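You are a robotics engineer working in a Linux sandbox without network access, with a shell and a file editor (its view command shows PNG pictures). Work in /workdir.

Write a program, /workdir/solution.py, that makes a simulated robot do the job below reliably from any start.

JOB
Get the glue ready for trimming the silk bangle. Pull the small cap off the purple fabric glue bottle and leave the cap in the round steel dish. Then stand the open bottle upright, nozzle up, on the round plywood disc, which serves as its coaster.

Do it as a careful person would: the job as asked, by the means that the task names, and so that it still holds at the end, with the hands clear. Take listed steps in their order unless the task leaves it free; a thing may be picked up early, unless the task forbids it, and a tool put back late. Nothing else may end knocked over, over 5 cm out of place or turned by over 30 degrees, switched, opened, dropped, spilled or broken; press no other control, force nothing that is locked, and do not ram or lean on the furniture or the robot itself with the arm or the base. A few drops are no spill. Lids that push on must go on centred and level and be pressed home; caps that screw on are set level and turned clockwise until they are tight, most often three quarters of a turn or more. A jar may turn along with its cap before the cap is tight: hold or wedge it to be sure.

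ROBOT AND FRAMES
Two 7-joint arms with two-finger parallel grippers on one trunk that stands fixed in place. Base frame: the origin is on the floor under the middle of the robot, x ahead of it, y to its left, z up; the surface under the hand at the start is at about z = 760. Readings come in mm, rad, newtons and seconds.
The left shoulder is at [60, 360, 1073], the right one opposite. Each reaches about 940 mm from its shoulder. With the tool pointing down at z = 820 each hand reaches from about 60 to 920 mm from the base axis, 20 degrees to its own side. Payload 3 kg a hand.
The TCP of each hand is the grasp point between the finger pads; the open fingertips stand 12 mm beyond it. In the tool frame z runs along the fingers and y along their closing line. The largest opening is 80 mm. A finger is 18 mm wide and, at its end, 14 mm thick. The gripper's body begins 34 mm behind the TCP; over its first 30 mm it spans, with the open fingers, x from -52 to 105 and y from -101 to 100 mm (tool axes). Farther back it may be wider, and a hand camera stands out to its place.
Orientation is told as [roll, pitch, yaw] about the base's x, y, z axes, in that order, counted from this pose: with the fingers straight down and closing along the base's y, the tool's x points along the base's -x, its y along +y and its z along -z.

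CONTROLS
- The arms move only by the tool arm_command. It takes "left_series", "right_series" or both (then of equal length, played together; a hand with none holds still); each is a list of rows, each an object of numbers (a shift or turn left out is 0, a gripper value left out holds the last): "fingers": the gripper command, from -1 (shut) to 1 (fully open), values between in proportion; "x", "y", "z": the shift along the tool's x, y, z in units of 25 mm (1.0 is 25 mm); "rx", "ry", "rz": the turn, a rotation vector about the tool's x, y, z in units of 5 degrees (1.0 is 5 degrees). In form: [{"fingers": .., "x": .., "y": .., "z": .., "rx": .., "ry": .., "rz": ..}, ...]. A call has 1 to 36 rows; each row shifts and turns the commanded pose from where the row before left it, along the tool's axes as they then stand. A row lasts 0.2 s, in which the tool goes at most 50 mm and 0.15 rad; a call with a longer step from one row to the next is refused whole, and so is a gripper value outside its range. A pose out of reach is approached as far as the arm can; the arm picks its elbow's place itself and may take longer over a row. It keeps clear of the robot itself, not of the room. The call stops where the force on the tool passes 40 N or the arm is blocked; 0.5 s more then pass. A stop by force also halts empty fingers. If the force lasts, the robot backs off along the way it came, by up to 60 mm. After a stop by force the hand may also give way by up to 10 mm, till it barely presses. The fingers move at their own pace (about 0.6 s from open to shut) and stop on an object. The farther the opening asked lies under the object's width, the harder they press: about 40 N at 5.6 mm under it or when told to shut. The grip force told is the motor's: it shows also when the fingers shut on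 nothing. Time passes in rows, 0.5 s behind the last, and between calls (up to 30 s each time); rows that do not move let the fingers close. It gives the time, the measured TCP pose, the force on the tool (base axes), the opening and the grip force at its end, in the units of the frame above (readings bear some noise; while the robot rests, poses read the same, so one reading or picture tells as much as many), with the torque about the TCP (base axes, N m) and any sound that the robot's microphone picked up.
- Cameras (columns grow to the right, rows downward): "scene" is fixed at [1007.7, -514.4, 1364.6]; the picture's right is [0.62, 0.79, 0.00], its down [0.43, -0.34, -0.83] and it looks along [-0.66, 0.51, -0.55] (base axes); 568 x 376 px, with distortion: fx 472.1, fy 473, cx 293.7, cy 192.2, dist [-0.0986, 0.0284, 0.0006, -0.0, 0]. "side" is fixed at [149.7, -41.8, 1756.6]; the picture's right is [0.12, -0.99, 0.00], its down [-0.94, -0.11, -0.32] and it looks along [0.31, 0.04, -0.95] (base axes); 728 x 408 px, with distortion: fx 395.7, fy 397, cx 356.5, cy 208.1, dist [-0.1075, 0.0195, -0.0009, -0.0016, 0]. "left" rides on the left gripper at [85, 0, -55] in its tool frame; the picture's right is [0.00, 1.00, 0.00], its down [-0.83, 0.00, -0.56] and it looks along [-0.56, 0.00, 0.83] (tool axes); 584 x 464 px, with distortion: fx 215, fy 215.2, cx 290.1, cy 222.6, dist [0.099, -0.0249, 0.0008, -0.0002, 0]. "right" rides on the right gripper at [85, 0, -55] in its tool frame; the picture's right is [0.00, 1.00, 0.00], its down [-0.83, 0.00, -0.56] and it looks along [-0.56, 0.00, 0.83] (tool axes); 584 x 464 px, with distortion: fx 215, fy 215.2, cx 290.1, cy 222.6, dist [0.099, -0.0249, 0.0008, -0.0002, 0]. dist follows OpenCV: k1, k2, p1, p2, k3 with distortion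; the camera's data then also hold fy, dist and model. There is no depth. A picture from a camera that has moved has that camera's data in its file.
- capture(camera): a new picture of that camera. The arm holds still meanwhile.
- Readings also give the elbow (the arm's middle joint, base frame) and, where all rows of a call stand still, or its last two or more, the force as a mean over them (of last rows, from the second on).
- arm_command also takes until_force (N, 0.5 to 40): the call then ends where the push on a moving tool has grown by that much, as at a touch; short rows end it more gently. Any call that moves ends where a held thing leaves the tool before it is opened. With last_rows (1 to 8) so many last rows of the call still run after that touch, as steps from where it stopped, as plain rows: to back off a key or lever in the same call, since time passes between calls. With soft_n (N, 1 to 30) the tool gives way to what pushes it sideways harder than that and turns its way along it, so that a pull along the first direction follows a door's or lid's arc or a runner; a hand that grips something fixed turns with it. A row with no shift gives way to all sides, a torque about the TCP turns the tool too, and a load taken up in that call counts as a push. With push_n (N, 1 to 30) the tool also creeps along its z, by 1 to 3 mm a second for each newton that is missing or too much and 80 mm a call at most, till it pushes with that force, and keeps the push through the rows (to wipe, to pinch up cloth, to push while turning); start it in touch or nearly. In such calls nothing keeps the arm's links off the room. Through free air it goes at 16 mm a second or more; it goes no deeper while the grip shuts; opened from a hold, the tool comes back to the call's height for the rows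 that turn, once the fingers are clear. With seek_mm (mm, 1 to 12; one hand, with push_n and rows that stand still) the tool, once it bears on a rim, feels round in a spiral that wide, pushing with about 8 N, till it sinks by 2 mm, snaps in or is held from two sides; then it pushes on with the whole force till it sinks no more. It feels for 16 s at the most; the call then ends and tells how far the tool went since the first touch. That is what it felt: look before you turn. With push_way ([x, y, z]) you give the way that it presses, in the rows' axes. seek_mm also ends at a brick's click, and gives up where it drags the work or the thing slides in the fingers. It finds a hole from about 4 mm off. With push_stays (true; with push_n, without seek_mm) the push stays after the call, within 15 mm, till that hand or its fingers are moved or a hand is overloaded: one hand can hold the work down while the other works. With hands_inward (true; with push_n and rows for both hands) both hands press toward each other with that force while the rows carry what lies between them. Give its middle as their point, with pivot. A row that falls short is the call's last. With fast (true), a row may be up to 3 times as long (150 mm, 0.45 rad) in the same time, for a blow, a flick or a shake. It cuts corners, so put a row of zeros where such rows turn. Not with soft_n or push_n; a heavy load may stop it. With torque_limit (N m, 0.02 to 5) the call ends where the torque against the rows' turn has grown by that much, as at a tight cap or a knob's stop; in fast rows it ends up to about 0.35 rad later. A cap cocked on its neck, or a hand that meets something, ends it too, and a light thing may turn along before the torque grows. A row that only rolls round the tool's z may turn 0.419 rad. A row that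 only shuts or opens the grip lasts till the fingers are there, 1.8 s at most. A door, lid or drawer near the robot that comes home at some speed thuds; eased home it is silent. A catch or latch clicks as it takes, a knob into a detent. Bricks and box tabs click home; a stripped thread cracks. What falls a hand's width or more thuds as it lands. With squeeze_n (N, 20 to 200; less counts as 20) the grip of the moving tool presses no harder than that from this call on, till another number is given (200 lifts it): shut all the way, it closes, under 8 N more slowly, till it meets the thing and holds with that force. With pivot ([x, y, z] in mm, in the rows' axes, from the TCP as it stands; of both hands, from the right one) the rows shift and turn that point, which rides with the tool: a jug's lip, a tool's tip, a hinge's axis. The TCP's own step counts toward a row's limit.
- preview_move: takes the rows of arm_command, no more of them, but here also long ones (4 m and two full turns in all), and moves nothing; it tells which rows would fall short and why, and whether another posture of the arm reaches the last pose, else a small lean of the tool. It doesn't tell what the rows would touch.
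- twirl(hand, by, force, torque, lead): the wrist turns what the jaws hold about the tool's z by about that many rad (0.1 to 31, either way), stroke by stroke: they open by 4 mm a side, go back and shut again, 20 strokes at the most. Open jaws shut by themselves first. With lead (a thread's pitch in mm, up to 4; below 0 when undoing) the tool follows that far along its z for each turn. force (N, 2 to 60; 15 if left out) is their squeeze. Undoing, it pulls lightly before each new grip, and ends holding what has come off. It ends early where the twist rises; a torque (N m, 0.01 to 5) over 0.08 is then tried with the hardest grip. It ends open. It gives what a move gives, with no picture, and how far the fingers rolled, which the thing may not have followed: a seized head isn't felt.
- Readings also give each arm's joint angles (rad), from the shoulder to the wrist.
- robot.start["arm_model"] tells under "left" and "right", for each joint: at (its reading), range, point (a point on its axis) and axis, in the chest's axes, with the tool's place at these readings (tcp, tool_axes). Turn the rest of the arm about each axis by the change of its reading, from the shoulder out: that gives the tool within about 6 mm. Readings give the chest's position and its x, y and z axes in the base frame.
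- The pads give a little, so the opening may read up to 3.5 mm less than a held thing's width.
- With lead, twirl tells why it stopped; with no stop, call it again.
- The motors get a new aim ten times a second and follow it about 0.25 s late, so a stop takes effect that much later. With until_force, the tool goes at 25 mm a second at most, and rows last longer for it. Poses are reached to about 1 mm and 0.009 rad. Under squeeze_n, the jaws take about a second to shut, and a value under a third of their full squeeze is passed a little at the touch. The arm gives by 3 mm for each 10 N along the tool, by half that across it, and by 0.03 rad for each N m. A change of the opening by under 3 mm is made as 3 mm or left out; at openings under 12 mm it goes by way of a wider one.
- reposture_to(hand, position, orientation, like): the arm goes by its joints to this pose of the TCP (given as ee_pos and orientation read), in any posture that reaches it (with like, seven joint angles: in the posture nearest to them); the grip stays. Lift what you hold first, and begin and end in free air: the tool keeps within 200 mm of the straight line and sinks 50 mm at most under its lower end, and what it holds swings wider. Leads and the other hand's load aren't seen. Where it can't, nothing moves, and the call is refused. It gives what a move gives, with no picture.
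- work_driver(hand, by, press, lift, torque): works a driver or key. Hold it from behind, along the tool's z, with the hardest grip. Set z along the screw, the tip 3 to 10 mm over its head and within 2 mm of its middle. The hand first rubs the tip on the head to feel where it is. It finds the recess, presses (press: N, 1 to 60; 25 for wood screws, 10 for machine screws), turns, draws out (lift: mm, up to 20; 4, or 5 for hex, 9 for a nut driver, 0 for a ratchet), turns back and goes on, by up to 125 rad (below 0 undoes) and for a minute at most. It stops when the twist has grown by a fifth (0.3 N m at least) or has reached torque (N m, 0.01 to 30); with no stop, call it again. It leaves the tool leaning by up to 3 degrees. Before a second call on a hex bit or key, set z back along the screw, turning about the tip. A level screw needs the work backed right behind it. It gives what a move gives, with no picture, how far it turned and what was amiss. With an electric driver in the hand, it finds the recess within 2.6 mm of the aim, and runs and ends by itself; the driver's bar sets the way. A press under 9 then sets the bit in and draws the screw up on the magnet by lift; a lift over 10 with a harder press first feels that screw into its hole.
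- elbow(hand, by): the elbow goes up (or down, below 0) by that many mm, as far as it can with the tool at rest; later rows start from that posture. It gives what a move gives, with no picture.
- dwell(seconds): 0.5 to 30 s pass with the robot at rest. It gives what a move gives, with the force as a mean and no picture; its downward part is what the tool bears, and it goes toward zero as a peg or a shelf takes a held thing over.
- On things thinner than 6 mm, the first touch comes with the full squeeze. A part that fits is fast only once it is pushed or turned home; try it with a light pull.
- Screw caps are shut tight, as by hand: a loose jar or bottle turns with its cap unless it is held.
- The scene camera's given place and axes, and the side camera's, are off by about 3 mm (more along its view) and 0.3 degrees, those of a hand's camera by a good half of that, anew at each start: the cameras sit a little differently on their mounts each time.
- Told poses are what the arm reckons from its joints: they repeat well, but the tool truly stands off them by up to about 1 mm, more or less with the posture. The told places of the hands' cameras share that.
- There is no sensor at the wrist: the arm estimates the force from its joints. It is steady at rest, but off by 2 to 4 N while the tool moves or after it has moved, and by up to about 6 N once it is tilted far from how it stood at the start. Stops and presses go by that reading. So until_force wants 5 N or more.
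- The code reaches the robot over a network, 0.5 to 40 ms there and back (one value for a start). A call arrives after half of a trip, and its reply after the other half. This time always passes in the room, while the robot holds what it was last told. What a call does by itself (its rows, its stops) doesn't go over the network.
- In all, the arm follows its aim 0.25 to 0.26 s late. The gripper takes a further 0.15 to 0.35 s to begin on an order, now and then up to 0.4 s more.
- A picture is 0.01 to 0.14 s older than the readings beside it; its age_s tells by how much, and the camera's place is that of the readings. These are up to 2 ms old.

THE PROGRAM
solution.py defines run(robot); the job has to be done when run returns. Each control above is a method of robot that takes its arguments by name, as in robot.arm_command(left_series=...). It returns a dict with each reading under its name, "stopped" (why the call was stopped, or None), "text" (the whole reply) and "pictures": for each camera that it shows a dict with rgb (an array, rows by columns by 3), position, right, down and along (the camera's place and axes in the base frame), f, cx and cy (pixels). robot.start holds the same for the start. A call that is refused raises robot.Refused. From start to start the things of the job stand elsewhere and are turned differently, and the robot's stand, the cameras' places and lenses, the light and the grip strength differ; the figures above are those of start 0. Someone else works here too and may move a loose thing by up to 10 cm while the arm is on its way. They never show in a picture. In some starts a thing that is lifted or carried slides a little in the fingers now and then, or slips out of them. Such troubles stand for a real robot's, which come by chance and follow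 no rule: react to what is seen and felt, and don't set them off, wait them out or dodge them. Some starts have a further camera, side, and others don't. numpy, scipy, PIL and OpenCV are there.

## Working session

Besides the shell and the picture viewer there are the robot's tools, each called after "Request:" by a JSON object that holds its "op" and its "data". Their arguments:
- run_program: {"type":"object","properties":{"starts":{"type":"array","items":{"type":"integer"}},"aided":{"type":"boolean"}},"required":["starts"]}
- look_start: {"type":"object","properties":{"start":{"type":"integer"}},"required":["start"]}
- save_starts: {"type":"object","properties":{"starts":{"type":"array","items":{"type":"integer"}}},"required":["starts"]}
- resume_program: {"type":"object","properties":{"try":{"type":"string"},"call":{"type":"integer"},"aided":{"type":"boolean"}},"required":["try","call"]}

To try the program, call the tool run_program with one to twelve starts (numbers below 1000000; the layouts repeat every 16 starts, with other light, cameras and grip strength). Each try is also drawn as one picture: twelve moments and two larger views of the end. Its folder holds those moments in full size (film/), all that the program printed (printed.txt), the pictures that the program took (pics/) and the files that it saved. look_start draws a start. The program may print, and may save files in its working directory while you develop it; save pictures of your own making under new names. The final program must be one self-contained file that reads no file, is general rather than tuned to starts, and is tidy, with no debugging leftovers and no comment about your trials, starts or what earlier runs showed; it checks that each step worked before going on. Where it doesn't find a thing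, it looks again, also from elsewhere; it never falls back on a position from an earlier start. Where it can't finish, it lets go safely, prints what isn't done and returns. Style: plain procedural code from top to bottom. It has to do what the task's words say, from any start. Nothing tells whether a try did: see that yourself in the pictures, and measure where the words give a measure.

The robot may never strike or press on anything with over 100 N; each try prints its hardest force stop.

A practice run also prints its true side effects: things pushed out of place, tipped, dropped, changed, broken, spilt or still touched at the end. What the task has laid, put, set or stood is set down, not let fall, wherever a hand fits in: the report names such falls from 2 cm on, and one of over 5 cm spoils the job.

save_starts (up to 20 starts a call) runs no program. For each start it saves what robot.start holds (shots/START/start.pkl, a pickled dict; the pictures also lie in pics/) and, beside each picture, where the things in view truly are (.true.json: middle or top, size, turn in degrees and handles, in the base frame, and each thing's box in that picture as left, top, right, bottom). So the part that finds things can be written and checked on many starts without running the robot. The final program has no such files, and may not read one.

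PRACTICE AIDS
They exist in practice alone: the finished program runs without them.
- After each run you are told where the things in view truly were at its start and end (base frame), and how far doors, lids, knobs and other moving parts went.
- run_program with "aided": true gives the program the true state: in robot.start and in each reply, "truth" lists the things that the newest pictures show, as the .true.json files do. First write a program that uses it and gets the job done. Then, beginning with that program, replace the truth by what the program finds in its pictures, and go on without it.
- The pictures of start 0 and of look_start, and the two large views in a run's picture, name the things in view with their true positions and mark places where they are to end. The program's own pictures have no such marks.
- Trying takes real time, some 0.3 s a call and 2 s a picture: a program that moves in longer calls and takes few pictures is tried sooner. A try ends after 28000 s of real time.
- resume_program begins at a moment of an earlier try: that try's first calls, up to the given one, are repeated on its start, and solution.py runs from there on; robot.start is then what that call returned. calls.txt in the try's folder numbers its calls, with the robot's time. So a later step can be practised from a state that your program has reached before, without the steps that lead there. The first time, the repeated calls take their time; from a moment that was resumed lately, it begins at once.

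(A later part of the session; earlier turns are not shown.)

View /workdir/dev/pics/ends_016_017.png

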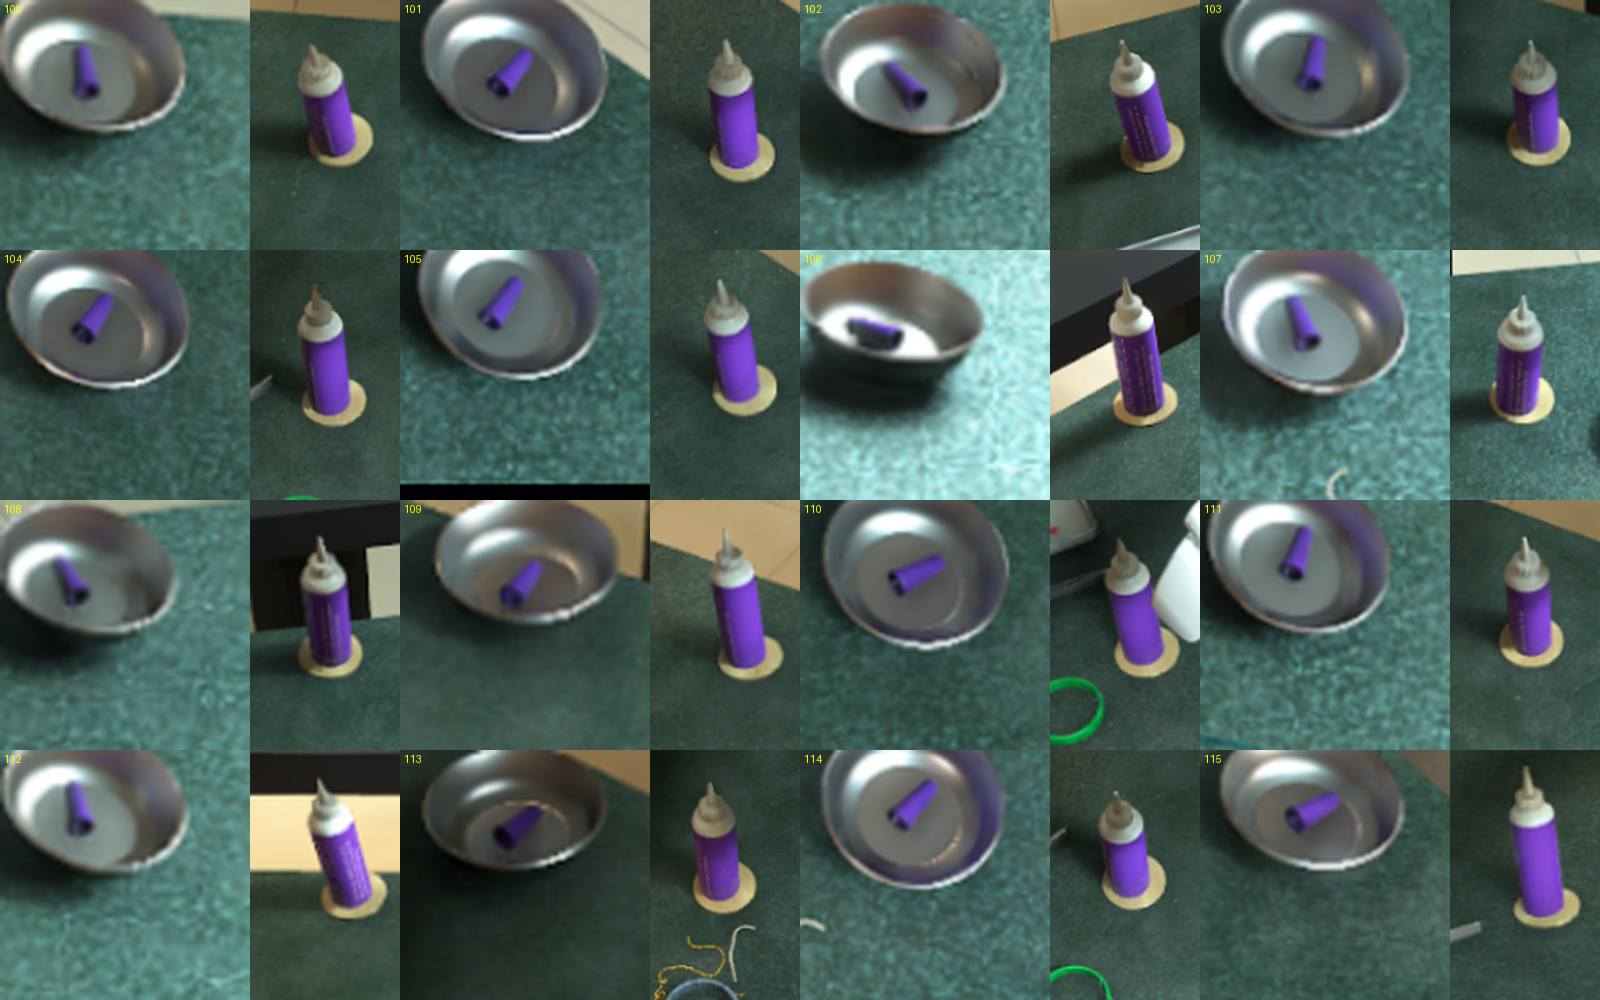

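View /workdir/runs/017_start115/film.png

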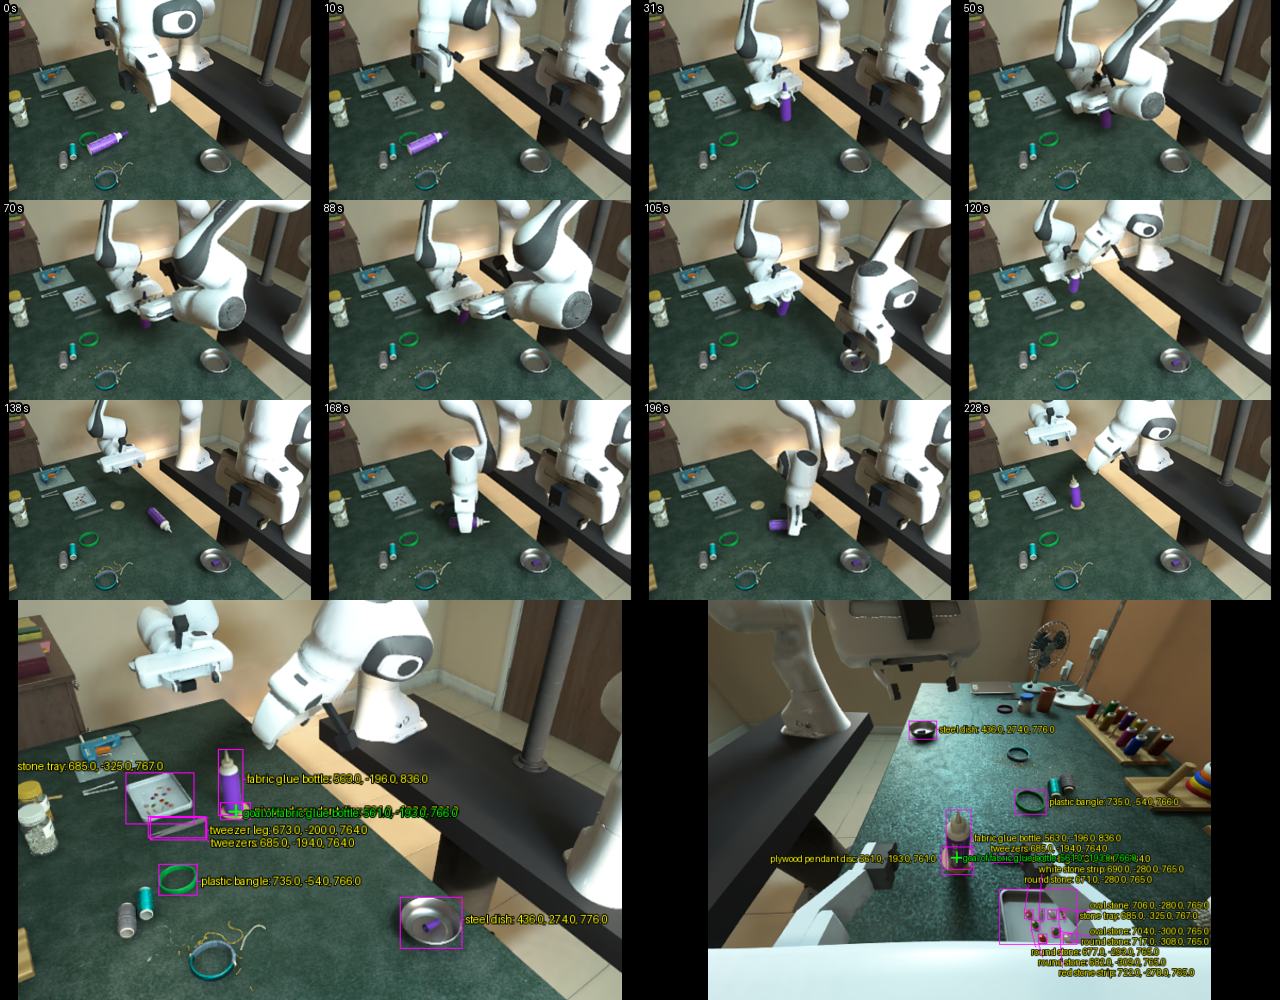

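View /workdir/runs/017_start108/film.png

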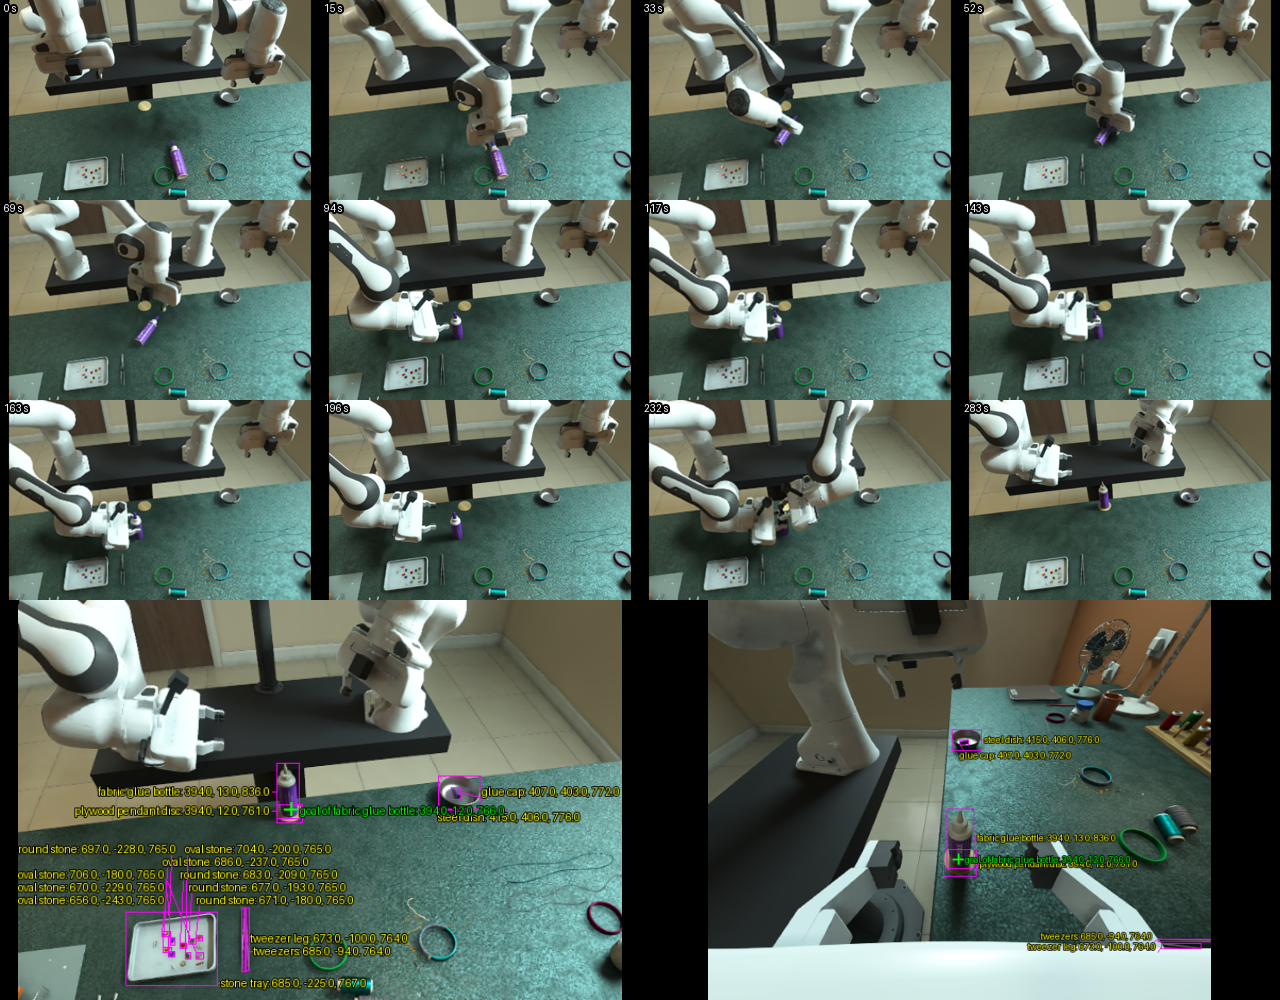

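```bash
cd /workdir; cat runs/017_start115/calls.txt | tr '\n' ';' | cut -c1-4000; echo; ls runs/017_start115/pics/*.png | xargs -n1 basename | tr '\n' ' '; cat runs/017_start115/printed.txt; cat dev/pp.py
```

```text
1 2.1 s arm_command;2 3.9 s arm_command;3 3.9 s capture;4 3.9 s capture;5 3.9 s capture;6 4.0 s capture;7 4.3 s capture;8 4.3 s capture;9 4.3 s capture;10 4.3 s capture;11 7.2 s arm_command;12 9.5 s arm_command;13 11.2 s arm_command;14 11.2 s capture;15 12.9 s arm_command;16 12.9 s capture;17 14.2 s arm_command;18 15.3 s arm_command;19 19.2 s arm_command;20 21.2 s arm_command;21 23.1 s arm_command;22 25.4 s arm_command;23 30.7 s arm_command;24 30.7 s capture;25 30.8 s capture;26 33.4 s arm_command;27 38.1 s arm_command;28 38.1 s capture;29 38.1 s capture;30 39.5 s arm_command;31 41.0 s arm_command;32 42.5 s arm_command;33 42.5 s capture;34 42.5 s capture;35 43.8 s arm_command;36 46.4 s arm_command;37 47.9 s arm_command;38 49.9 s dwell;39 49.9 s capture;40 52.1 s arm_command;41 53.9 s arm_command;42 55.4 s arm_command;43 60.1 s arm_command;44 61.6 s arm_command;45 61.6 s capture;46 61.7 s capture;47 64.4 s arm_command;48 65.7 s arm_command;49 70.4 s arm_command;50 70.4 s capture;51 70.4 s capture;52 71.7 s arm_command;53 73.0 s arm_command;54 74.5 s arm_command;55 74.5 s capture;56 74.6 s capture;57 75.9 s arm_command;58 78.4 s arm_command;59 80.3 s arm_command;60 82.3 s dwell;61 84.7 s arm_command;62 86.2 s arm_command;63 88.3 s arm_command;64 93.1 s arm_command;65 94.6 s arm_command;66 94.6 s capture;67 97.3 s arm_command;68 97.3 s capture;69 99.6 s arm_command;70 102.8 s arm_command;71 103.9 s arm_command;72 105.4 s arm_command;73 106.9 s arm_command;74 106.9 s capture;75 106.9 s capture;76 107.0 s capture;77 107.0 s capture;78 109.8 s arm_command;79 111.5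 s arm_command;80 113.2 s arm_command;81 116.5 s arm_command;82 118.0 s arm_command;83 118.1 s capture;84 119.7 s arm_command;85 123.0 s arm_command;86 125.1 s arm_command;87 126.8 s arm_command;88 128.9 s arm_command;89 130.2 s arm_command;90 131.7 s arm_command;91 133.2 s arm_command;92 135.2 s dwell;93 137.2 s arm_command;94 138.5 s arm_command;95 138.5 s capture;96 138.5 s capture;97 138.5 s capture;98 138.6 s capture;99 142.2 s arm_command;100 149.9 s arm_command;101 151.7 s arm_command;102 151.7 s capture;103 153.3 s arm_command;104 153.3 s capture;105 154.8 s arm_command;106 155.9 s arm_command;107 159.8 s arm_command;108 161.4 s arm_command;109 163.5 s arm_command;110 166.6 s arm_command;111 168.3 s arm_command;112 170.8 s arm_command;113 172.2 s arm_command;114 174.1 s arm_command;115 175.4 s arm_command;116 175.4 s capture;117 175.4 s capture;118 175.4 s capture;119 175.5 s capture;120 179.2 s arm_command;121 186.3 s arm_command;122 188.1 s arm_command;123 188.1 s capture;124 189.7 s arm_command;125 189.7 s capture;126 191.2 s arm_command;127 192.3 s arm_command;128 196.4 s arm_command;129 197.9 s arm_command;130 199.8 s arm_command;131 201.9 s arm_command;132 207.3 s arm_command;133 209.6 s arm_command;134 212.9 s arm_command;135 214.4 s arm_command;136 214.4 s capture;137 216.2 s arm_command;138 216.2 s capture;139 217.4 s arm_command;140 219.8 s arm_command;141 219.8 s capture;142 221.2 s arm_command;143 222.7 s arm_command;144 224.2 s arm_command;145 224.2 s capture;146 224.3 s capture;147 226.1 s arm_command;148 227.8 s arm_command;

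000_left.png 000_right.png 000_scene.png 000_side.png 003_scene.png 004_right.png 005_left.png 006_side.png 007_scene.png 008_right.png 009_left.png 010_side.png 015_right.png 017_right.png 028_right.png 029_right.png 033_left.png 034_right.png 038_left.png 039_right.png 046_right.png 054_right.png 055_right.png 060_left.png 061_right.png 065_left.png 066_right.png 080_right.png 082_left.png 090_scene.png 091_right.png 092_left.png 093_side.png 100_left.png 115_scene.png 116_right.png 117_left.png 118_side.png 123_right.png 125_right.png 139_scene.png 140_right.png 141_left.png 142_side.png 147_right.png 149_right.png 162_left.png 164_left.png 168_left.png 172_left.png 173_right.png Trying again: the fingers missed the cap
Trying again: the fingers missed the cap
Trying again: the bottle slid in the fingers and is taken anew
The job is done.
"""pictures by call number: pp.py run:n,n run:n ..."""
import sys,pickle,re,numpy as np,cv2
from PIL import Image
def pics(run):
    L=pickle.load(open(f'/workdir/runs/{run}/log.pkl','rb'))
    ns=[int(l.split()[0]) for l in open(f'/workdir/runs/{run}/dbg.txt') if re.match(r'\d+   pic',l)]
    return dict(zip(ns,L))
if __name__=='__main__':
    ims=[]
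    for a in sys.argv[1:]:
        run,ns=a.split(':'); P=pics(run)
        for n in ns.split(','):
            w,c,r,rd,T=P[int(n)]; im=cv2.resize(r['pictures'][c]['rgb'],(520,414)).copy(); cv2.putText(im,f'{run} {n}',(4,16),0,0.5,(255,255,0),1); ims.append(im)
    while len(ims)%3 and len(ims)>3: ims.append(ims[0]*0)
    Image.fromarray(np.vstack([np.hstack(ims[i:i+3]) for i in range(0,len(ims),3)])).save('/workdir/pics/o.png')
```

```bash
cd /workdir; cat > dev/sheet.py <<'E'
import sys, numpy as np, cv2
from PIL import Image
run=sys.argv[1]; ims=[]
for n in sys.argv[2:]:
    im=cv2.resize(np.array(Image.open(f'/workdir/runs/{run}/pics/{n}.png').convert('RGB')),(520,414)).copy()
    cv2.putText(im,n,(4,16),0,0.6,(255,255,0),2); ims.append(im)
while len(ims)%3: ims.append(ims[0]*0)
Image.fromarray(np.vstack([np.hstack(ims[i:i+3]) for i in range(0,len(ims),3)])).save('/workdir/dev/pics/o.png')
E
python dev/sheet.py 017_start115 029_right 033_left 034_right 038_left 039_right 046_right 060_left 065_left 066_right 080_right 091_right 100_left
```

```text
(no output)
```

View /workdir/dev/pics/o.png

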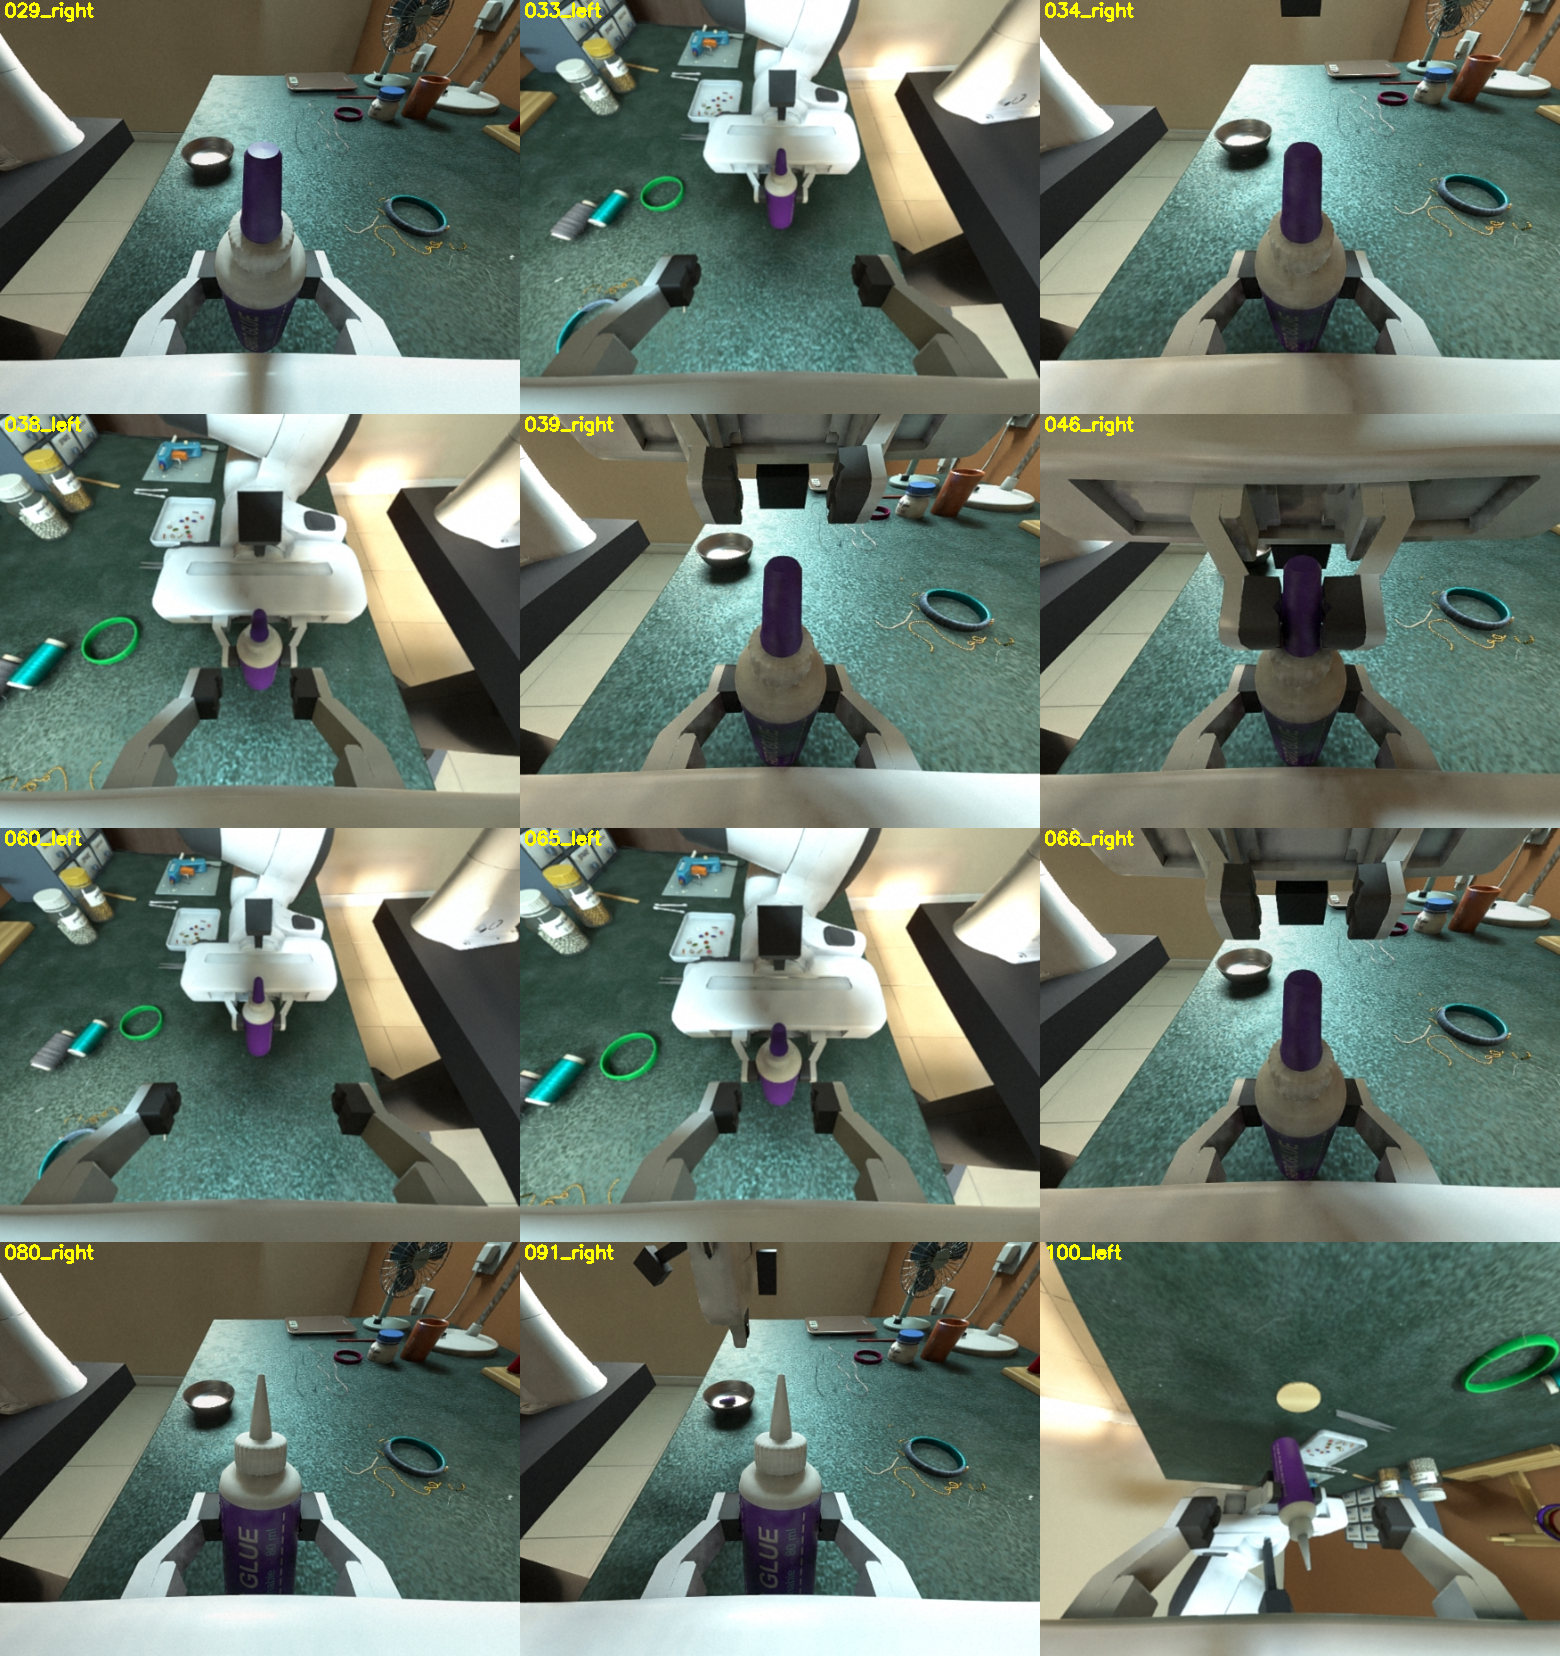

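```bash
cd /workdir; cp solution.py dev/solution_v1_16of16.py; cat > solution.py <<'E'
def run(robot):
    s = robot.start
    print({k: s[k] for k in s if k.startswith(("left_", "right_")) and "joint" not in k and "elbow" not in k}, s.get("stopped"), s.get("heard"))
    print(s.get("text", "")[:600])
    for _ in range(2):
        r = robot.dwell(seconds=0.5)
        print(r["t"], r["left_grip_width"], r["left_finger_force"], r["right_grip_width"], r["right_finger_force"])
E
```

```text
(no output)
```

Request:
{"op": "resume_program", "data": {"try": "017_start115", "call": 37}}

```text
start 115: the program ran to its end; ended at 50 s after 2 calls; force stops 0; side effects: glue bottle is still touched; glue bottle/cap is still touched; picture: runs/018_start115/film.png
truly, at the start (base frame, mm): fabric glue bottle middle [682.0, 3.0, 779.0], turned 94.0 degrees; steel dish middle [436.0, 274.0, 776.0], turned 133.0 degrees; plywood pendant disc middle [561.0, -193.0, 761.0], turned 27.0 degrees; pearl bead chain middle [679.0, 124.0, 761.0]; tweezer leg middle [673.0, -200.0, 764.0], turned to -0.0 degrees (shut 0.0, open 5.0); tweezers middle [685.0, -194.0, 764.0], turned -2.0 degrees; round stone middle [671.0, -280.0, 765.0], turned 35.0 degrees; round stone middle [677.0, -293.0, 765.0], turned -14.0 degrees; gold ball chain middle [723.0, 101.0, 761.0]; white stone strip middle [690.0, -280.0, 765.0], turned 59.0 degrees; glue cap middle [619.0, -1.0, 779.0], turned 94.0 degrees; peacock silk bangle middle [751.0, 142.0, 766.0], turned -90.0 degrees; round stone middle [682.0, -309.0, 765.0], turned 57.0 degrees; oval stone middle [655.0, -343.0, 765.0], turned -83.0 degrees; oval stone middle [670.0, -329.0, 765.0], turned -11.0 degrees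; oval stone middle [706.0, -280.0, 765.0], turned -57.0 degrees
truly, at the end (base frame, mm): fabric glue bottle middle [530.0, -3.0, 847.0], turned -15.0 degrees; steel dish middle [436.0, 274.0, 776.0], turned 133.0 degrees; plywood pendant disc middle [561.0, -193.0, 761.0], turned 27.0 degrees; glue cap middle [530.0, -3.0, 910.0], turned -15.0 degrees; pearl bead chain middle [679.0, 124.0, 761.0]; plastic bangle middle [735.0, -54.0, 766.0], turned -90.0 degrees; gold ball chain middle [723.0, 101.0, 761.0]; tweezers middle [685.0, -194.0, 764.0], turned -2.0 degrees; tweezer leg middle [673.0, -200.0, 764.0], turned to -0.0 degrees (shut 0.0, open 5.0); peacock silk bangle middle [751.0, 142.0, 766.0], turned -90.0 degrees; silver thread end middle [792.0, 53.0, 760.0]; green stone strip middle [781.0, 93.0, 761.0], turned -164.0 degrees; silk thread spool middle [803.0, -20.0, 774.0], turned 166.0 degrees; silk thread spool middle [840.0, 1.0, 774.0], turned 165.0 degrees; round stone middle [671.0, -280.0, 765.0], turned 35.0 degrees; white stone strip middle [690.0, -280.0, 765.0], turned 59.0 degrees
truly, parts that move: tweezer leg turns from 0 (shut) to 5 (open) degrees: -0 at the start, -0 to -0 on the way, -0 at the end
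{'left_ee_pos': [530.5, -0.1, 907.4], 'left_orientation': [0.007, 1.133, 1.574], 'left_wrist_force': [-2.8, 0.1, 1.0], 'left_mean force': [-2.2, -0.05, 0.71], 'left_moment': [0.13, 0.27, 0.25], 'left_grip_width': 20.7, 'left_finger_force': 41.5, 'right_ee_pos': [530.2, -2.8, 852.3], 'right_orientation': [-0.019, 1.367, -1.588], 'right_wrist_force': [0.2, -1.7, -2.3], 'right_mean force': [-0.68, -1.74, -2.04], 'right_moment': [0.12, 0.02, -0.69], 'right_grip_width': 37.9, 'right_finger_force': 41.1} None None
t: 47.9
left_ee_pos: [530.5, -0.1, 907.4]
left_orientation: [0.007, 1.133, 1.574]
left_wrist_force: [-2.8, 0.1, 1.0]
left_mean force: [-2.2, -0.05, 0.71]
left_moment: [0.13, 0.27, 0.25]
left_grip_width: 20.7
left_finger_force: 41.5
left_joint angles: [0.314, 0.368, 0.145, 2.208, 1.667, 0.925, 0.63]
left_elbow: [237.1, 290.2, 1338.9]
right_ee_pos: [530.2, -2.8, 852.3]
right_orientation: [-0.019, 1.367, -1.588]
right_wrist_force: [0.2, -1.7, -2.3]
right_mean force: [-0.68, -1.74, -2.04]
right_moment: [0.12, 0.02, -0.69]
right_grip_width: 37.9
right_finger_force: 41.1
right_joint angles: [-0.272,
48.9 20.7 41.6 37.9 41.1
49.9 12.0 41.4 37.9 41.2
```

Request:
{"op": "resume_program", "data": {"try": "017_start115", "call": 59}}

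```text
start 115: the program ran to its end; ended at 82 s after 2 calls; force stops 0; side effects: glue bottle is still touched; picture: runs/019_start115/film.png
truly, at the start (base frame, mm): fabric glue bottle middle [682.0, 3.0, 779.0], turned 94.0 degrees; steel dish middle [436.0, 274.0, 776.0], turned 133.0 degrees; plywood pendant disc middle [561.0, -193.0, 761.0], turned 27.0 degrees; pearl bead chain middle [679.0, 124.0, 761.0]; tweezer leg middle [673.0, -200.0, 764.0], turned to -0.0 degrees (shut 0.0, open 5.0); tweezers middle [685.0, -194.0, 764.0], turned -2.0 degrees; round stone middle [671.0, -280.0, 765.0], turned 35.0 degrees; round stone middle [677.0, -293.0, 765.0], turned -14.0 degrees; gold ball chain middle [723.0, 101.0, 761.0]; white stone strip middle [690.0, -280.0, 765.0], turned 59.0 degrees; glue cap middle [619.0, -1.0, 779.0], turned 94.0 degrees; peacock silk bangle middle [751.0, 142.0, 766.0], turned -90.0 degrees; round stone middle [682.0, -309.0, 765.0], turned 57.0 degrees; oval stone middle [655.0, -343.0, 765.0], turned -83.0 degrees; oval stone middle [670.0, -329.0, 765.0], turned -11.0 degrees; oval stone middle [706.0, -280.0, 765.0], turned -57.0 degrees
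truly, at the end (base frame, mm): fabric glue bottle middle [530.0, -4.0, 849.0], turned -15.0 degrees; steel dish middle [436.0, 274.0, 776.0], turned 133.0 degrees; plywood pendant disc middle [561.0, -193.0, 761.0], turned 27.0 degrees; glue cap middle [530.0, -5.0, 911.0], turned -15.0 degrees; pearl bead chain middle [679.0, 124.0, 761.0]; plastic bangle middle [735.0, -54.0, 766.0], turned -90.0 degrees; gold ball chain middle [723.0, 101.0, 761.0]; tweezers middle [685.0, -194.0, 764.0], turned -2.0 degrees; tweezer leg middle [673.0, -200.0, 764.0], turned to -0.0 degrees (shut 0.0, open 5.0); peacock silk bangle middle [751.0, 142.0, 766.0], turned -90.0 degrees; silver thread end middle [792.0, 53.0, 760.0]; green stone strip middle [781.0, 93.0, 761.0], turned -164.0 degrees; silk thread spool middle [803.0, -20.0, 774.0], turned 166.0 degrees; silk thread spool middle [840.0, 1.0, 774.0], turned 165.0 degrees; round stone middle [671.0, -280.0, 765.0], turned 35.0 degrees; white stone strip middle [690.0, -280.0, 765.0], turned 59.0 degrees
truly, parts that move: tweezer leg turns from 0 (shut) to 5 (open) degrees: -0 at the start, -0 to -0 on the way, -0 at the end
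{'left_ee_pos': [530.1, -1.4, 907.6], 'left_orientation': [0.017, 1.14, 1.586], 'left_wrist_force': [-2.5, 0.1, 0.5], 'left_mean force': [-1.2, -0.02, 0.46], 'left_moment': [-0.03, 0.26, 0.1], 'left_grip_width': 21.0, 'left_finger_force': 41.5, 'right_ee_pos': [530.0, -4.0, 853.1], 'right_orientation': [-0.007, 1.374, -1.58], 'right_wrist_force': [0.0, -3.0, -2.3], 'right_mean force': [-0.6, -2.82, -1.92], 'right_moment': [0.12, 0.13, -0.84], 'right_grip_width': 37.9, 'right_finger_force': 41.1} None None
t: 80.3
left_ee_pos: [530.1, -1.4, 907.6]
left_orientation: [0.017, 1.14, 1.586]
left_wrist_force: [-2.5, 0.1, 0.5]
left_mean force: [-1.2, -0.02, 0.46]
left_moment: [-0.03, 0.26, 0.1]
left_grip_width: 21.0
left_finger_force: 41.5
left_joint angles: [0.281, 0.372, 0.182, 2.208, 1.669, 0.918, 0.628]
left_elbow: [239.1, 293.2, 1337.9]
right_ee_pos: [530.0, -4.0, 853.1]
right_orientation: [-0.007, 1.374, -1.58]
right_wrist_force: [0.0, -3.0, -2.3]
right_mean force: [-0.6, -2.82, -1.92]
right_moment: [0.12, 0.13, -0.84]
right_grip_width: 37.9
right_finger_force: 41.1
right_joint angles: [-0.276, 0
81.3 21.0 41.6 37.9 40.3
82.3 21.0 41.1 37.9 40.6
```

Request:
{"op": "resume_program", "data": {"try": "017_start115", "call": 61}}

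```text
start 115: the program ran to its end; ended at 87 s after 2 calls; force stops 0; side effects: glue bottle is still touched; glue bottle/cap is still touched; picture: runs/020_start115/film.png
truly, at the start (base frame, mm): fabric glue bottle middle [682.0, 3.0, 779.0], turned 94.0 degrees; steel dish middle [436.0, 274.0, 776.0], turned 133.0 degrees; plywood pendant disc middle [561.0, -193.0, 761.0], turned 27.0 degrees; pearl bead chain middle [679.0, 124.0, 761.0]; tweezer leg middle [673.0, -200.0, 764.0], turned to -0.0 degrees (shut 0.0, open 5.0); tweezers middle [685.0, -194.0, 764.0], turned -2.0 degrees; round stone middle [671.0, -280.0, 765.0], turned 35.0 degrees; round stone middle [677.0, -293.0, 765.0], turned -14.0 degrees; gold ball chain middle [723.0, 101.0, 761.0]; white stone strip middle [690.0, -280.0, 765.0], turned 59.0 degrees; glue cap middle [619.0, -1.0, 779.0], turned 94.0 degrees; peacock silk bangle middle [751.0, 142.0, 766.0], turned -90.0 degrees; round stone middle [682.0, -309.0, 765.0], turned 57.0 degrees; oval stone middle [655.0, -343.0, 765.0], turned -83.0 degrees; oval stone middle [670.0, -329.0, 765.0], turned -11.0 degrees; oval stone middle [706.0, -280.0, 765.0], turned -57.0 degrees
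truly, at the end (base frame, mm): fabric glue bottle middle [529.0, -4.0, 849.0], turned -14.0 degrees; steel dish middle [436.0, 274.0, 776.0], turned 133.0 degrees; plywood pendant disc middle [561.0, -193.0, 761.0], turned 27.0 degrees; glue cap middle [531.0, 69.0, 943.0], turned -15.0 degrees; thread wisp middle [706.0, -43.0, 767.0]; pearl bead chain middle [679.0, 124.0, 761.0]; plastic bangle middle [735.0, -54.0, 766.0], turned -90.0 degrees; gold ball chain middle [723.0, 101.0, 761.0]; tweezers middle [685.0, -194.0, 764.0], turned -2.0 degrees; tweezer leg middle [673.0, -200.0, 764.0], turned to -0.0 degrees (shut 0.0, open 5.0); peacock silk bangle middle [751.0, 142.0, 766.0], turned -90.0 degrees; silver thread end middle [792.0, 53.0, 760.0]; green stone strip middle [781.0, 93.0, 761.0], turned -164.0 degrees; silk thread spool middle [803.0, -20.0, 774.0], turned 166.0 degrees; silk thread spool middle [840.0, 1.0, 774.0], turned 165.0 degrees; round stone middle [671.0, -280.0, 765.0], turned 35.0 degrees
truly, parts that move: tweezer leg turns from 0 (shut) to 5 (open) degrees: -0 at the start, -0 to -0 on the way, -0 at the end
{'left_ee_pos': [530.8, 70.9, 941.7], 'left_orientation': [0.002, 1.136, 1.574], 'left_wrist_force': [1.4, -0.3, 0.0], 'left_mean force': [1.14, -0.18, 0.23], 'left_moment': [0.17, -0.09, 0.03], 'left_grip_width': 11.8, 'left_finger_force': 41.5, 'right_ee_pos': [529.1, -3.3, 853.0], 'right_orientation': [-0.004, 1.368, -1.573], 'right_wrist_force': [-3.1, -2.1, -1.9], 'right_mean force': [-3.29, -2.14, -2.61], 'right_moment': [0.21, 0.14, -0.84], 'right_grip_width': 37.8, 'right_finger_force': 41.2} None pop
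t: 84.7
left_ee_pos: [530.8, 70.9, 941.7]
left_orientation: [0.002, 1.136, 1.574]
left_wrist_force: [1.4, -0.3, 0.0]
left_mean force: [1.14, -0.18, 0.23]
left_moment: [0.17, -0.09, 0.03]
left_grip_width: 11.8
left_finger_force: 41.5
left_joint angles: [0.192, 0.229, 0.117, 2.318, 1.543, 1.021, 0.672]
left_elbow: [207.1, 322.2, 1361.9]
right_ee_pos: [529.1, -3.3, 853.0]
right_orientation: [-0.004, 1.368, -1.573]
right_wrist_force: [-3.1, -2.1, -1.9]
right_mean force: [-3.29, -2.14, -2.61]
right_moment: [0.21, 0.14, -0.84]
right_grip_width: 37.8
right_finger_force: 41.2
right_joint angles: [-0.2
85.7 11.8 41.6 37.8 40.4
86.7 11.8 41.1 37.8 40.7
```

Request:
{"op": "resume_program", "data": {"try": "017_start115", "call": 62}}

```text
start 115: the program ran to its end; ended at 88 s after 2 calls; force stops 0; side effects: glue bottle is still touched; glue bottle/cap is still touched; picture: runs/021_start115/film.png
truly, at the start (base frame, mm): fabric glue bottle middle [682.0, 3.0, 779.0], turned 94.0 degrees; steel dish middle [436.0, 274.0, 776.0], turned 133.0 degrees; plywood pendant disc middle [561.0, -193.0, 761.0], turned 27.0 degrees; pearl bead chain middle [679.0, 124.0, 761.0]; tweezer leg middle [673.0, -200.0, 764.0], turned to -0.0 degrees (shut 0.0, open 5.0); tweezers middle [685.0, -194.0, 764.0], turned -2.0 degrees; round stone middle [671.0, -280.0, 765.0], turned 35.0 degrees; round stone middle [677.0, -293.0, 765.0], turned -14.0 degrees; gold ball chain middle [723.0, 101.0, 761.0]; white stone strip middle [690.0, -280.0, 765.0], turned 59.0 degrees; glue cap middle [619.0, -1.0, 779.0], turned 94.0 degrees; peacock silk bangle middle [751.0, 142.0, 766.0], turned -90.0 degrees; round stone middle [682.0, -309.0, 765.0], turned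 57.0 degrees; oval stone middle [655.0, -343.0, 765.0], turned -83.0 degrees; oval stone middle [670.0, -329.0, 765.0], turned -11.0 degrees; oval stone middle [706.0, -280.0, 765.0], turned -57.0 degrees
truly, at the end (base frame, mm): fabric glue bottle middle [529.0, -4.0, 849.0], turned -14.0 degrees; steel dish middle [436.0, 274.0, 776.0], turned 133.0 degrees; plywood pendant disc middle [561.0, -193.0, 761.0], turned 27.0 degrees; glue cap middle [531.0, 68.0, 962.0], turned -15.0 degrees; thread wisp middle [706.0, -43.0, 767.0]; pearl bead chain middle [679.0, 124.0, 761.0]; plastic bangle middle [735.0, -54.0, 766.0], turned -90.0 degrees; gold ball chain middle [723.0, 101.0, 761.0]; tweezers middle [685.0, -194.0, 764.0], turned -2.0 degrees; tweezer leg middle [673.0, -200.0, 764.0], turned to -0.0 degrees (shut 0.0, open 5.0); peacock silk bangle middle [751.0, 142.0, 766.0], turned -90.0 degrees; silver thread end middle [792.0, 53.0, 760.0]; green stone strip middle [781.0, 93.0, 761.0], turned -164.0 degrees; silk thread spool middle [803.0, -20.0, 774.0], turned 166.0 degrees; silk thread spool middle [840.0, 1.0, 774.0], turned 165.0 degrees; round stone middle [671.0, -280.0, 765.0], turned 35.0 degrees
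truly, parts that move: tweezer leg turns from 0 (shut) to 5 (open) degrees: -0 at the start, -0 to -0 on the way, -0 at the end
{'left_ee_pos': [531.0, 70.8, 961.5], 'left_orientation': [0.002, 1.136, 1.574], 'left_wrist_force': [1.2, -0.8, -0.1], 'left_mean force': [1.06, -0.48, 0.12], 'left_moment': [0.2, -0.04, -0.07], 'left_grip_width': 11.8, 'left_finger_force': 41.5, 'right_ee_pos': [529.1, -3.3, 853.0], 'right_orientation': [-0.004, 1.368, -1.574], 'right_wrist_force': [-3.2, -2.1, -1.9], 'right_mean force': [-3.13, -2.13, -1.85], 'right_moment': [0.2, 0.16, -0.83], 'right_grip_width': 37.8, 'right_finger_force': 41.2} None None
t: 86.2
left_ee_pos: [531.0, 70.8, 961.5]
left_orientation: [0.002, 1.136, 1.574]
left_wrist_force: [1.2, -0.8, -0.1]
left_mean force: [1.06, -0.48, 0.12]
left_moment: [0.2, -0.04, -0.07]
left_grip_width: 11.8
left_finger_force: 41.5
left_joint angles: [0.19, 0.183, 0.117, 2.325, 1.524, 1.028, 0.716]
left_elbow: [194.1, 324.2, 1368.9]
right_ee_pos: [529.1, -3.3, 853.0]
right_orientation: [-0.004, 1.368, -1.574]
right_wrist_force: [-3.2, -2.1, -1.9]
right_mean force: [-3.13, -2.13, -1.85]
right_moment: [0.2, 0.16, -0.83]
right_grip_width: 37.8
right_finger_force: 41.2
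right_joint angles: [-0.27
87.2 11.8 41.6 37.8 41.2
88.2 11.8 40.8 37.8 40.8
```

```bash
cd /workdir; cp dev/solution_v1_16of16.py solution.py; ls dev; cat dev/ed.py; cat dev/build.sh; cat dev/dbg.py; echo ------; cat dev/hook.py; echo ------; cat dev/scen.py; ls runs | tr '\n' ' '
```

```text
build.sh
data.py
dbg.py
ed.py
endsheet.py
hook.py
kin.py
lg.sh
lib0.py
lib1.py
mont.py
names.py
ov.py
p1_head.py
p2_see.py
p3_move.py
p4_job.py
per0.py
pics
pp.py
pre.py
scen.py
sheet.py
sm.py
solution_v1_16of16.py
t10.py
t11.py
t12.py
t3.py
t4.py
t5.py
t6.py
t7.py
t8.py
t9.py
tags.py
def sub(p,old,new):
    s=open(p).read(); assert s.count(old)==1,(p,old,s.count(old)); open(p,'w').write(s.replace(old,new))
def between(p,a,b,new):
    s=open(p).read(); i=s.index(a); j=s.index(b,i+1); open(p,'w').write(s[:i]+new+s[j:])
H,S,M,J=('/workdir/dev/p%s.py'%n for n in('1_head','2_see','3_move','4_job'))
#!/bin/bash
cd /workdir; cat dev/p1_head.py dev/p2_see.py dev/p3_move.py dev/p4_job.py > solution.py
for f in "$@"; do cat dev/$f.py >> solution.py; done
python3 dev/names.py


# ======== debug wrapper (logs only)
import pickle as _pk, sys as _sys
_run=run
_LOG=[]; _T={}; _F=[None]
def _w(*a): print(*a,file=_F[0],flush=True)
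def _who():
    f=_sys._getframe(2); n=[]
    while f and f.f_code.co_name!='run':
        if f.f_code.co_name not in('command','move','look','<listcomp>'): n.append(f.f_code.co_name)
        f=f.f_back
    return '<'.join(n[:2])
def _r(v): return np.round(np.asarray(v,float),0).astype(int).tolist()
class _Spy:
    def __init__(s,r): s.r=r; s.start=r.start; s.Refused=r.Refused; s.n=0
    def __getattr__(s,name):
        def call(**kw):
            if 'HOOK' in globals(): HOOK(s,name,kw,_who())
            out=getattr(s.r,name)(**kw); s.n+=1
            for t in out.get('truth',[]): _T[t['name']]=t
            if name=='capture':
                c=kw['camera']; _LOG.append((_who(),c,out,{k:v for k,v in readings.items() if k not in('pictures','truth')},dict(_T)))
                _w(s.n,'  pic',c,_who(),[(t['name'][-4:],_r(t['centre']),t['tilt']) for t in out.get('truth',[]) if t['name'] in('fabric glue bottle','glue cap','steel dish','plywood pendant disc')])
            elif name=='arm_command':
                h='left' if 'left_series' in kw else 'right'
                _w(s.n,out['t'],h[0].upper(),_who(),_r(out[h+'_ee_pos']),_r(np.degrees(out[h+'_orientation'])),'F',_r(out[h+'_wrist_force']),'w',out['left_grip_width'],out['right_grip_width'],'q',np.round(out[h+'_joint angles'],1).tolist(),out.get('heard',''),(out['stopped'] or '')[:110])
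            else: _w(s.n,name)
            return out
        return call
_note=note_hold
def note_hold(base,axis):
    _note(base,axis); b=_T.get('fabric glue bottle')
    _w('    hold h=%.1f slant=%.1f'%(-known['hold'][0]@known['hold'][1],grip_slant()),b and 'err %s tilt %.1f/%d'%(np.round(base+73*axis-b['centre'],1),angle(axis,UP),b['tilt']))
_fr=fit_resting
def fit_resting(view,shape,base,axis):
    b,a=_fr(view,shape,base,axis); _w('    resting off',np.round(b-base,1),np.round(np.degrees(a[:2]),1)); return b,a
def run(robot):
    _F[0]=open('dbg.txt','w'); _LOG.clear(); _T.clear()
    try: _run(_Spy(robot))
    finally: _pk.dump(_LOG,open('log.pkl','wb'))
------


# ======== forced mishaps
_H={'n':{},'robot':None}
def _drop(s,hand,width=80):
    _w('    HOOK drop',hand); readings.update(s.r.arm_command(**{hand+'_series':[{'fingers':width/40-1},{},{},{},{}]})); known[LOADS[hand]]=position_of(hand); raise Trouble('HOOK')
def _once(key='done'):
    if _H['n'].get(key): return False
    _H['n'][key]=1; return True
def HOOK(s,name,kw,who):
    if _H['robot'] is not s:
        _H.update(robot=s,n={})
        _H['sc']=SCEN.get([t for t in s.start['truth'] if t['name']=='steel dish'][0]['centre'][1],lambda *a:None)
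    k=who.split('<')[0]+(':pic' if name=='capture' else ''); _H['n'][k]=_H['n'].get(k,0)+1
    _H['sc'](s,k,_H['n'][k],who)
def lay(yaw,xy=None):
    def f(s,k,n,who):              # leave the bottle lying elsewhere
        if holds('right') and position_of('right')[2]>815 and _once():
            sp=work_spot() if xy is None else xy; make_way_for(s.r,'right',sp)
            move(s.r,'right',at_height(sp,829),(yaw,-12)); move(s.r,'right',at_height(sp,781),(yaw,-12),step=8); _drop(s,'right',60)
    return f
def drop_at(hand,key,count):
    def f(s,k,n,who):
        if k==key and n>=count and holds(hand) and _once(): _drop(s,hand,40 if hand=='left' else 70)
    return f
def shift_known(name,d,key):       # as if the thing had been moved since it was seen
    def f(s,k,n,who):
        if k==key and _once(): known[name]=known[name]+np.array([*d,0]); _w('    HOOK shift',name)
    return f
def both(*fs):
    return lambda *a:[f(*a) for f in fs]
def both(*fs):
    return lambda *a:[f(*a) for f in fs]
def no_side(s,k,n,who): s.start['pictures'].pop('side',None)
def after_pop(hand):
    def f(s,k,n,who):
        if known['cap off'] and holds(hand) and _once('pop'): _drop(s,hand,40 if hand=='left' else 70)
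    return f
def at_dish(s,k,n,who):
    if known['cap off'] and _once('d'): known['steel dish']=known['steel dish']+np.array([-60,70,0]); _w('    HOOK shift dish')
def at_disc(s,k,n,who):
    if known['cap in dish'] and _once('k'): known['plywood disc']=known['plywood disc']+np.array([50,-80,0]); _w('    HOOK shift disc')
------
def give_up(key):
    def f(s,k,n,who):
        if k==key and _once(): raise NotFound('HOOK')
    return f
def give_up_lying(s,k,n,who):
    if holds('right') and position_of('right')[2]>815 and _once(): raise NotFound('HOOK')
def off_centre(s,k,n,who):      # pretend the first check after release fails
    if k=='stand_bottle_on_disc:pic' and _once(): raise Trouble('HOOK')
def over_disc(s,k,n,who):
    if k=='bring_bottle_over_disc:pic' and _once(): _drop(s,'right',70)
SCEN={283.0:give_up('locate_dish:pic'),274.0:give_up_lying,225.0:off_centre,287.0:both(no_side,over_disc)}
002_start2 003_start0 003_start1 003_start3 003_start4 003_start5 003_start6 005_start0 005_start1 005_start7 005_start8 006_start10 006_start11 006_start12 006_start13 006_start14 006_start15 006_start2 006_start6 006_start9 007_start10 007_start12 007_start15 007_start2 007_start9 008_start18 008_start20 008_start25 008_start26 008_start28 008_start31 009_start16 009_start17 009_start19 009_start21 009_start29 009_start31 010_start16 010_start17 010_start19 010_start21 010_start29 010_start31 011_start33 011_start36 011_start38 011_start39 011_start40 011_start43 011_start45 011_start46 012_start17 012_start37 012_start41 012_start42 012_start44 012_start47 012_start48 012_start50 015_start16 015_start19 015_start42 015_start43 016_start100 016_start101 016_start102 016_start103 016_start104 016_start105 016_start106 016_start107 017_start108 017_start109 017_start110 017_start111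 017_start112 017_start113 017_start114 017_start115 018_start115 019_start115 020_start115 021_start115 
```

```bash
cd /workdir; python - <<'E'
from PIL import Image
a=[Image.open(f'runs/017_start{s}/film.png').crop((0,0,1280,600)) for s in (112,113)]
o=Image.new('RGB',(1280,1200)); o.paste(a[0],(0,0)); o.paste(a[1],(0,600)); o.save('dev/pics/o.png')
E
```

```text
(no output)
```

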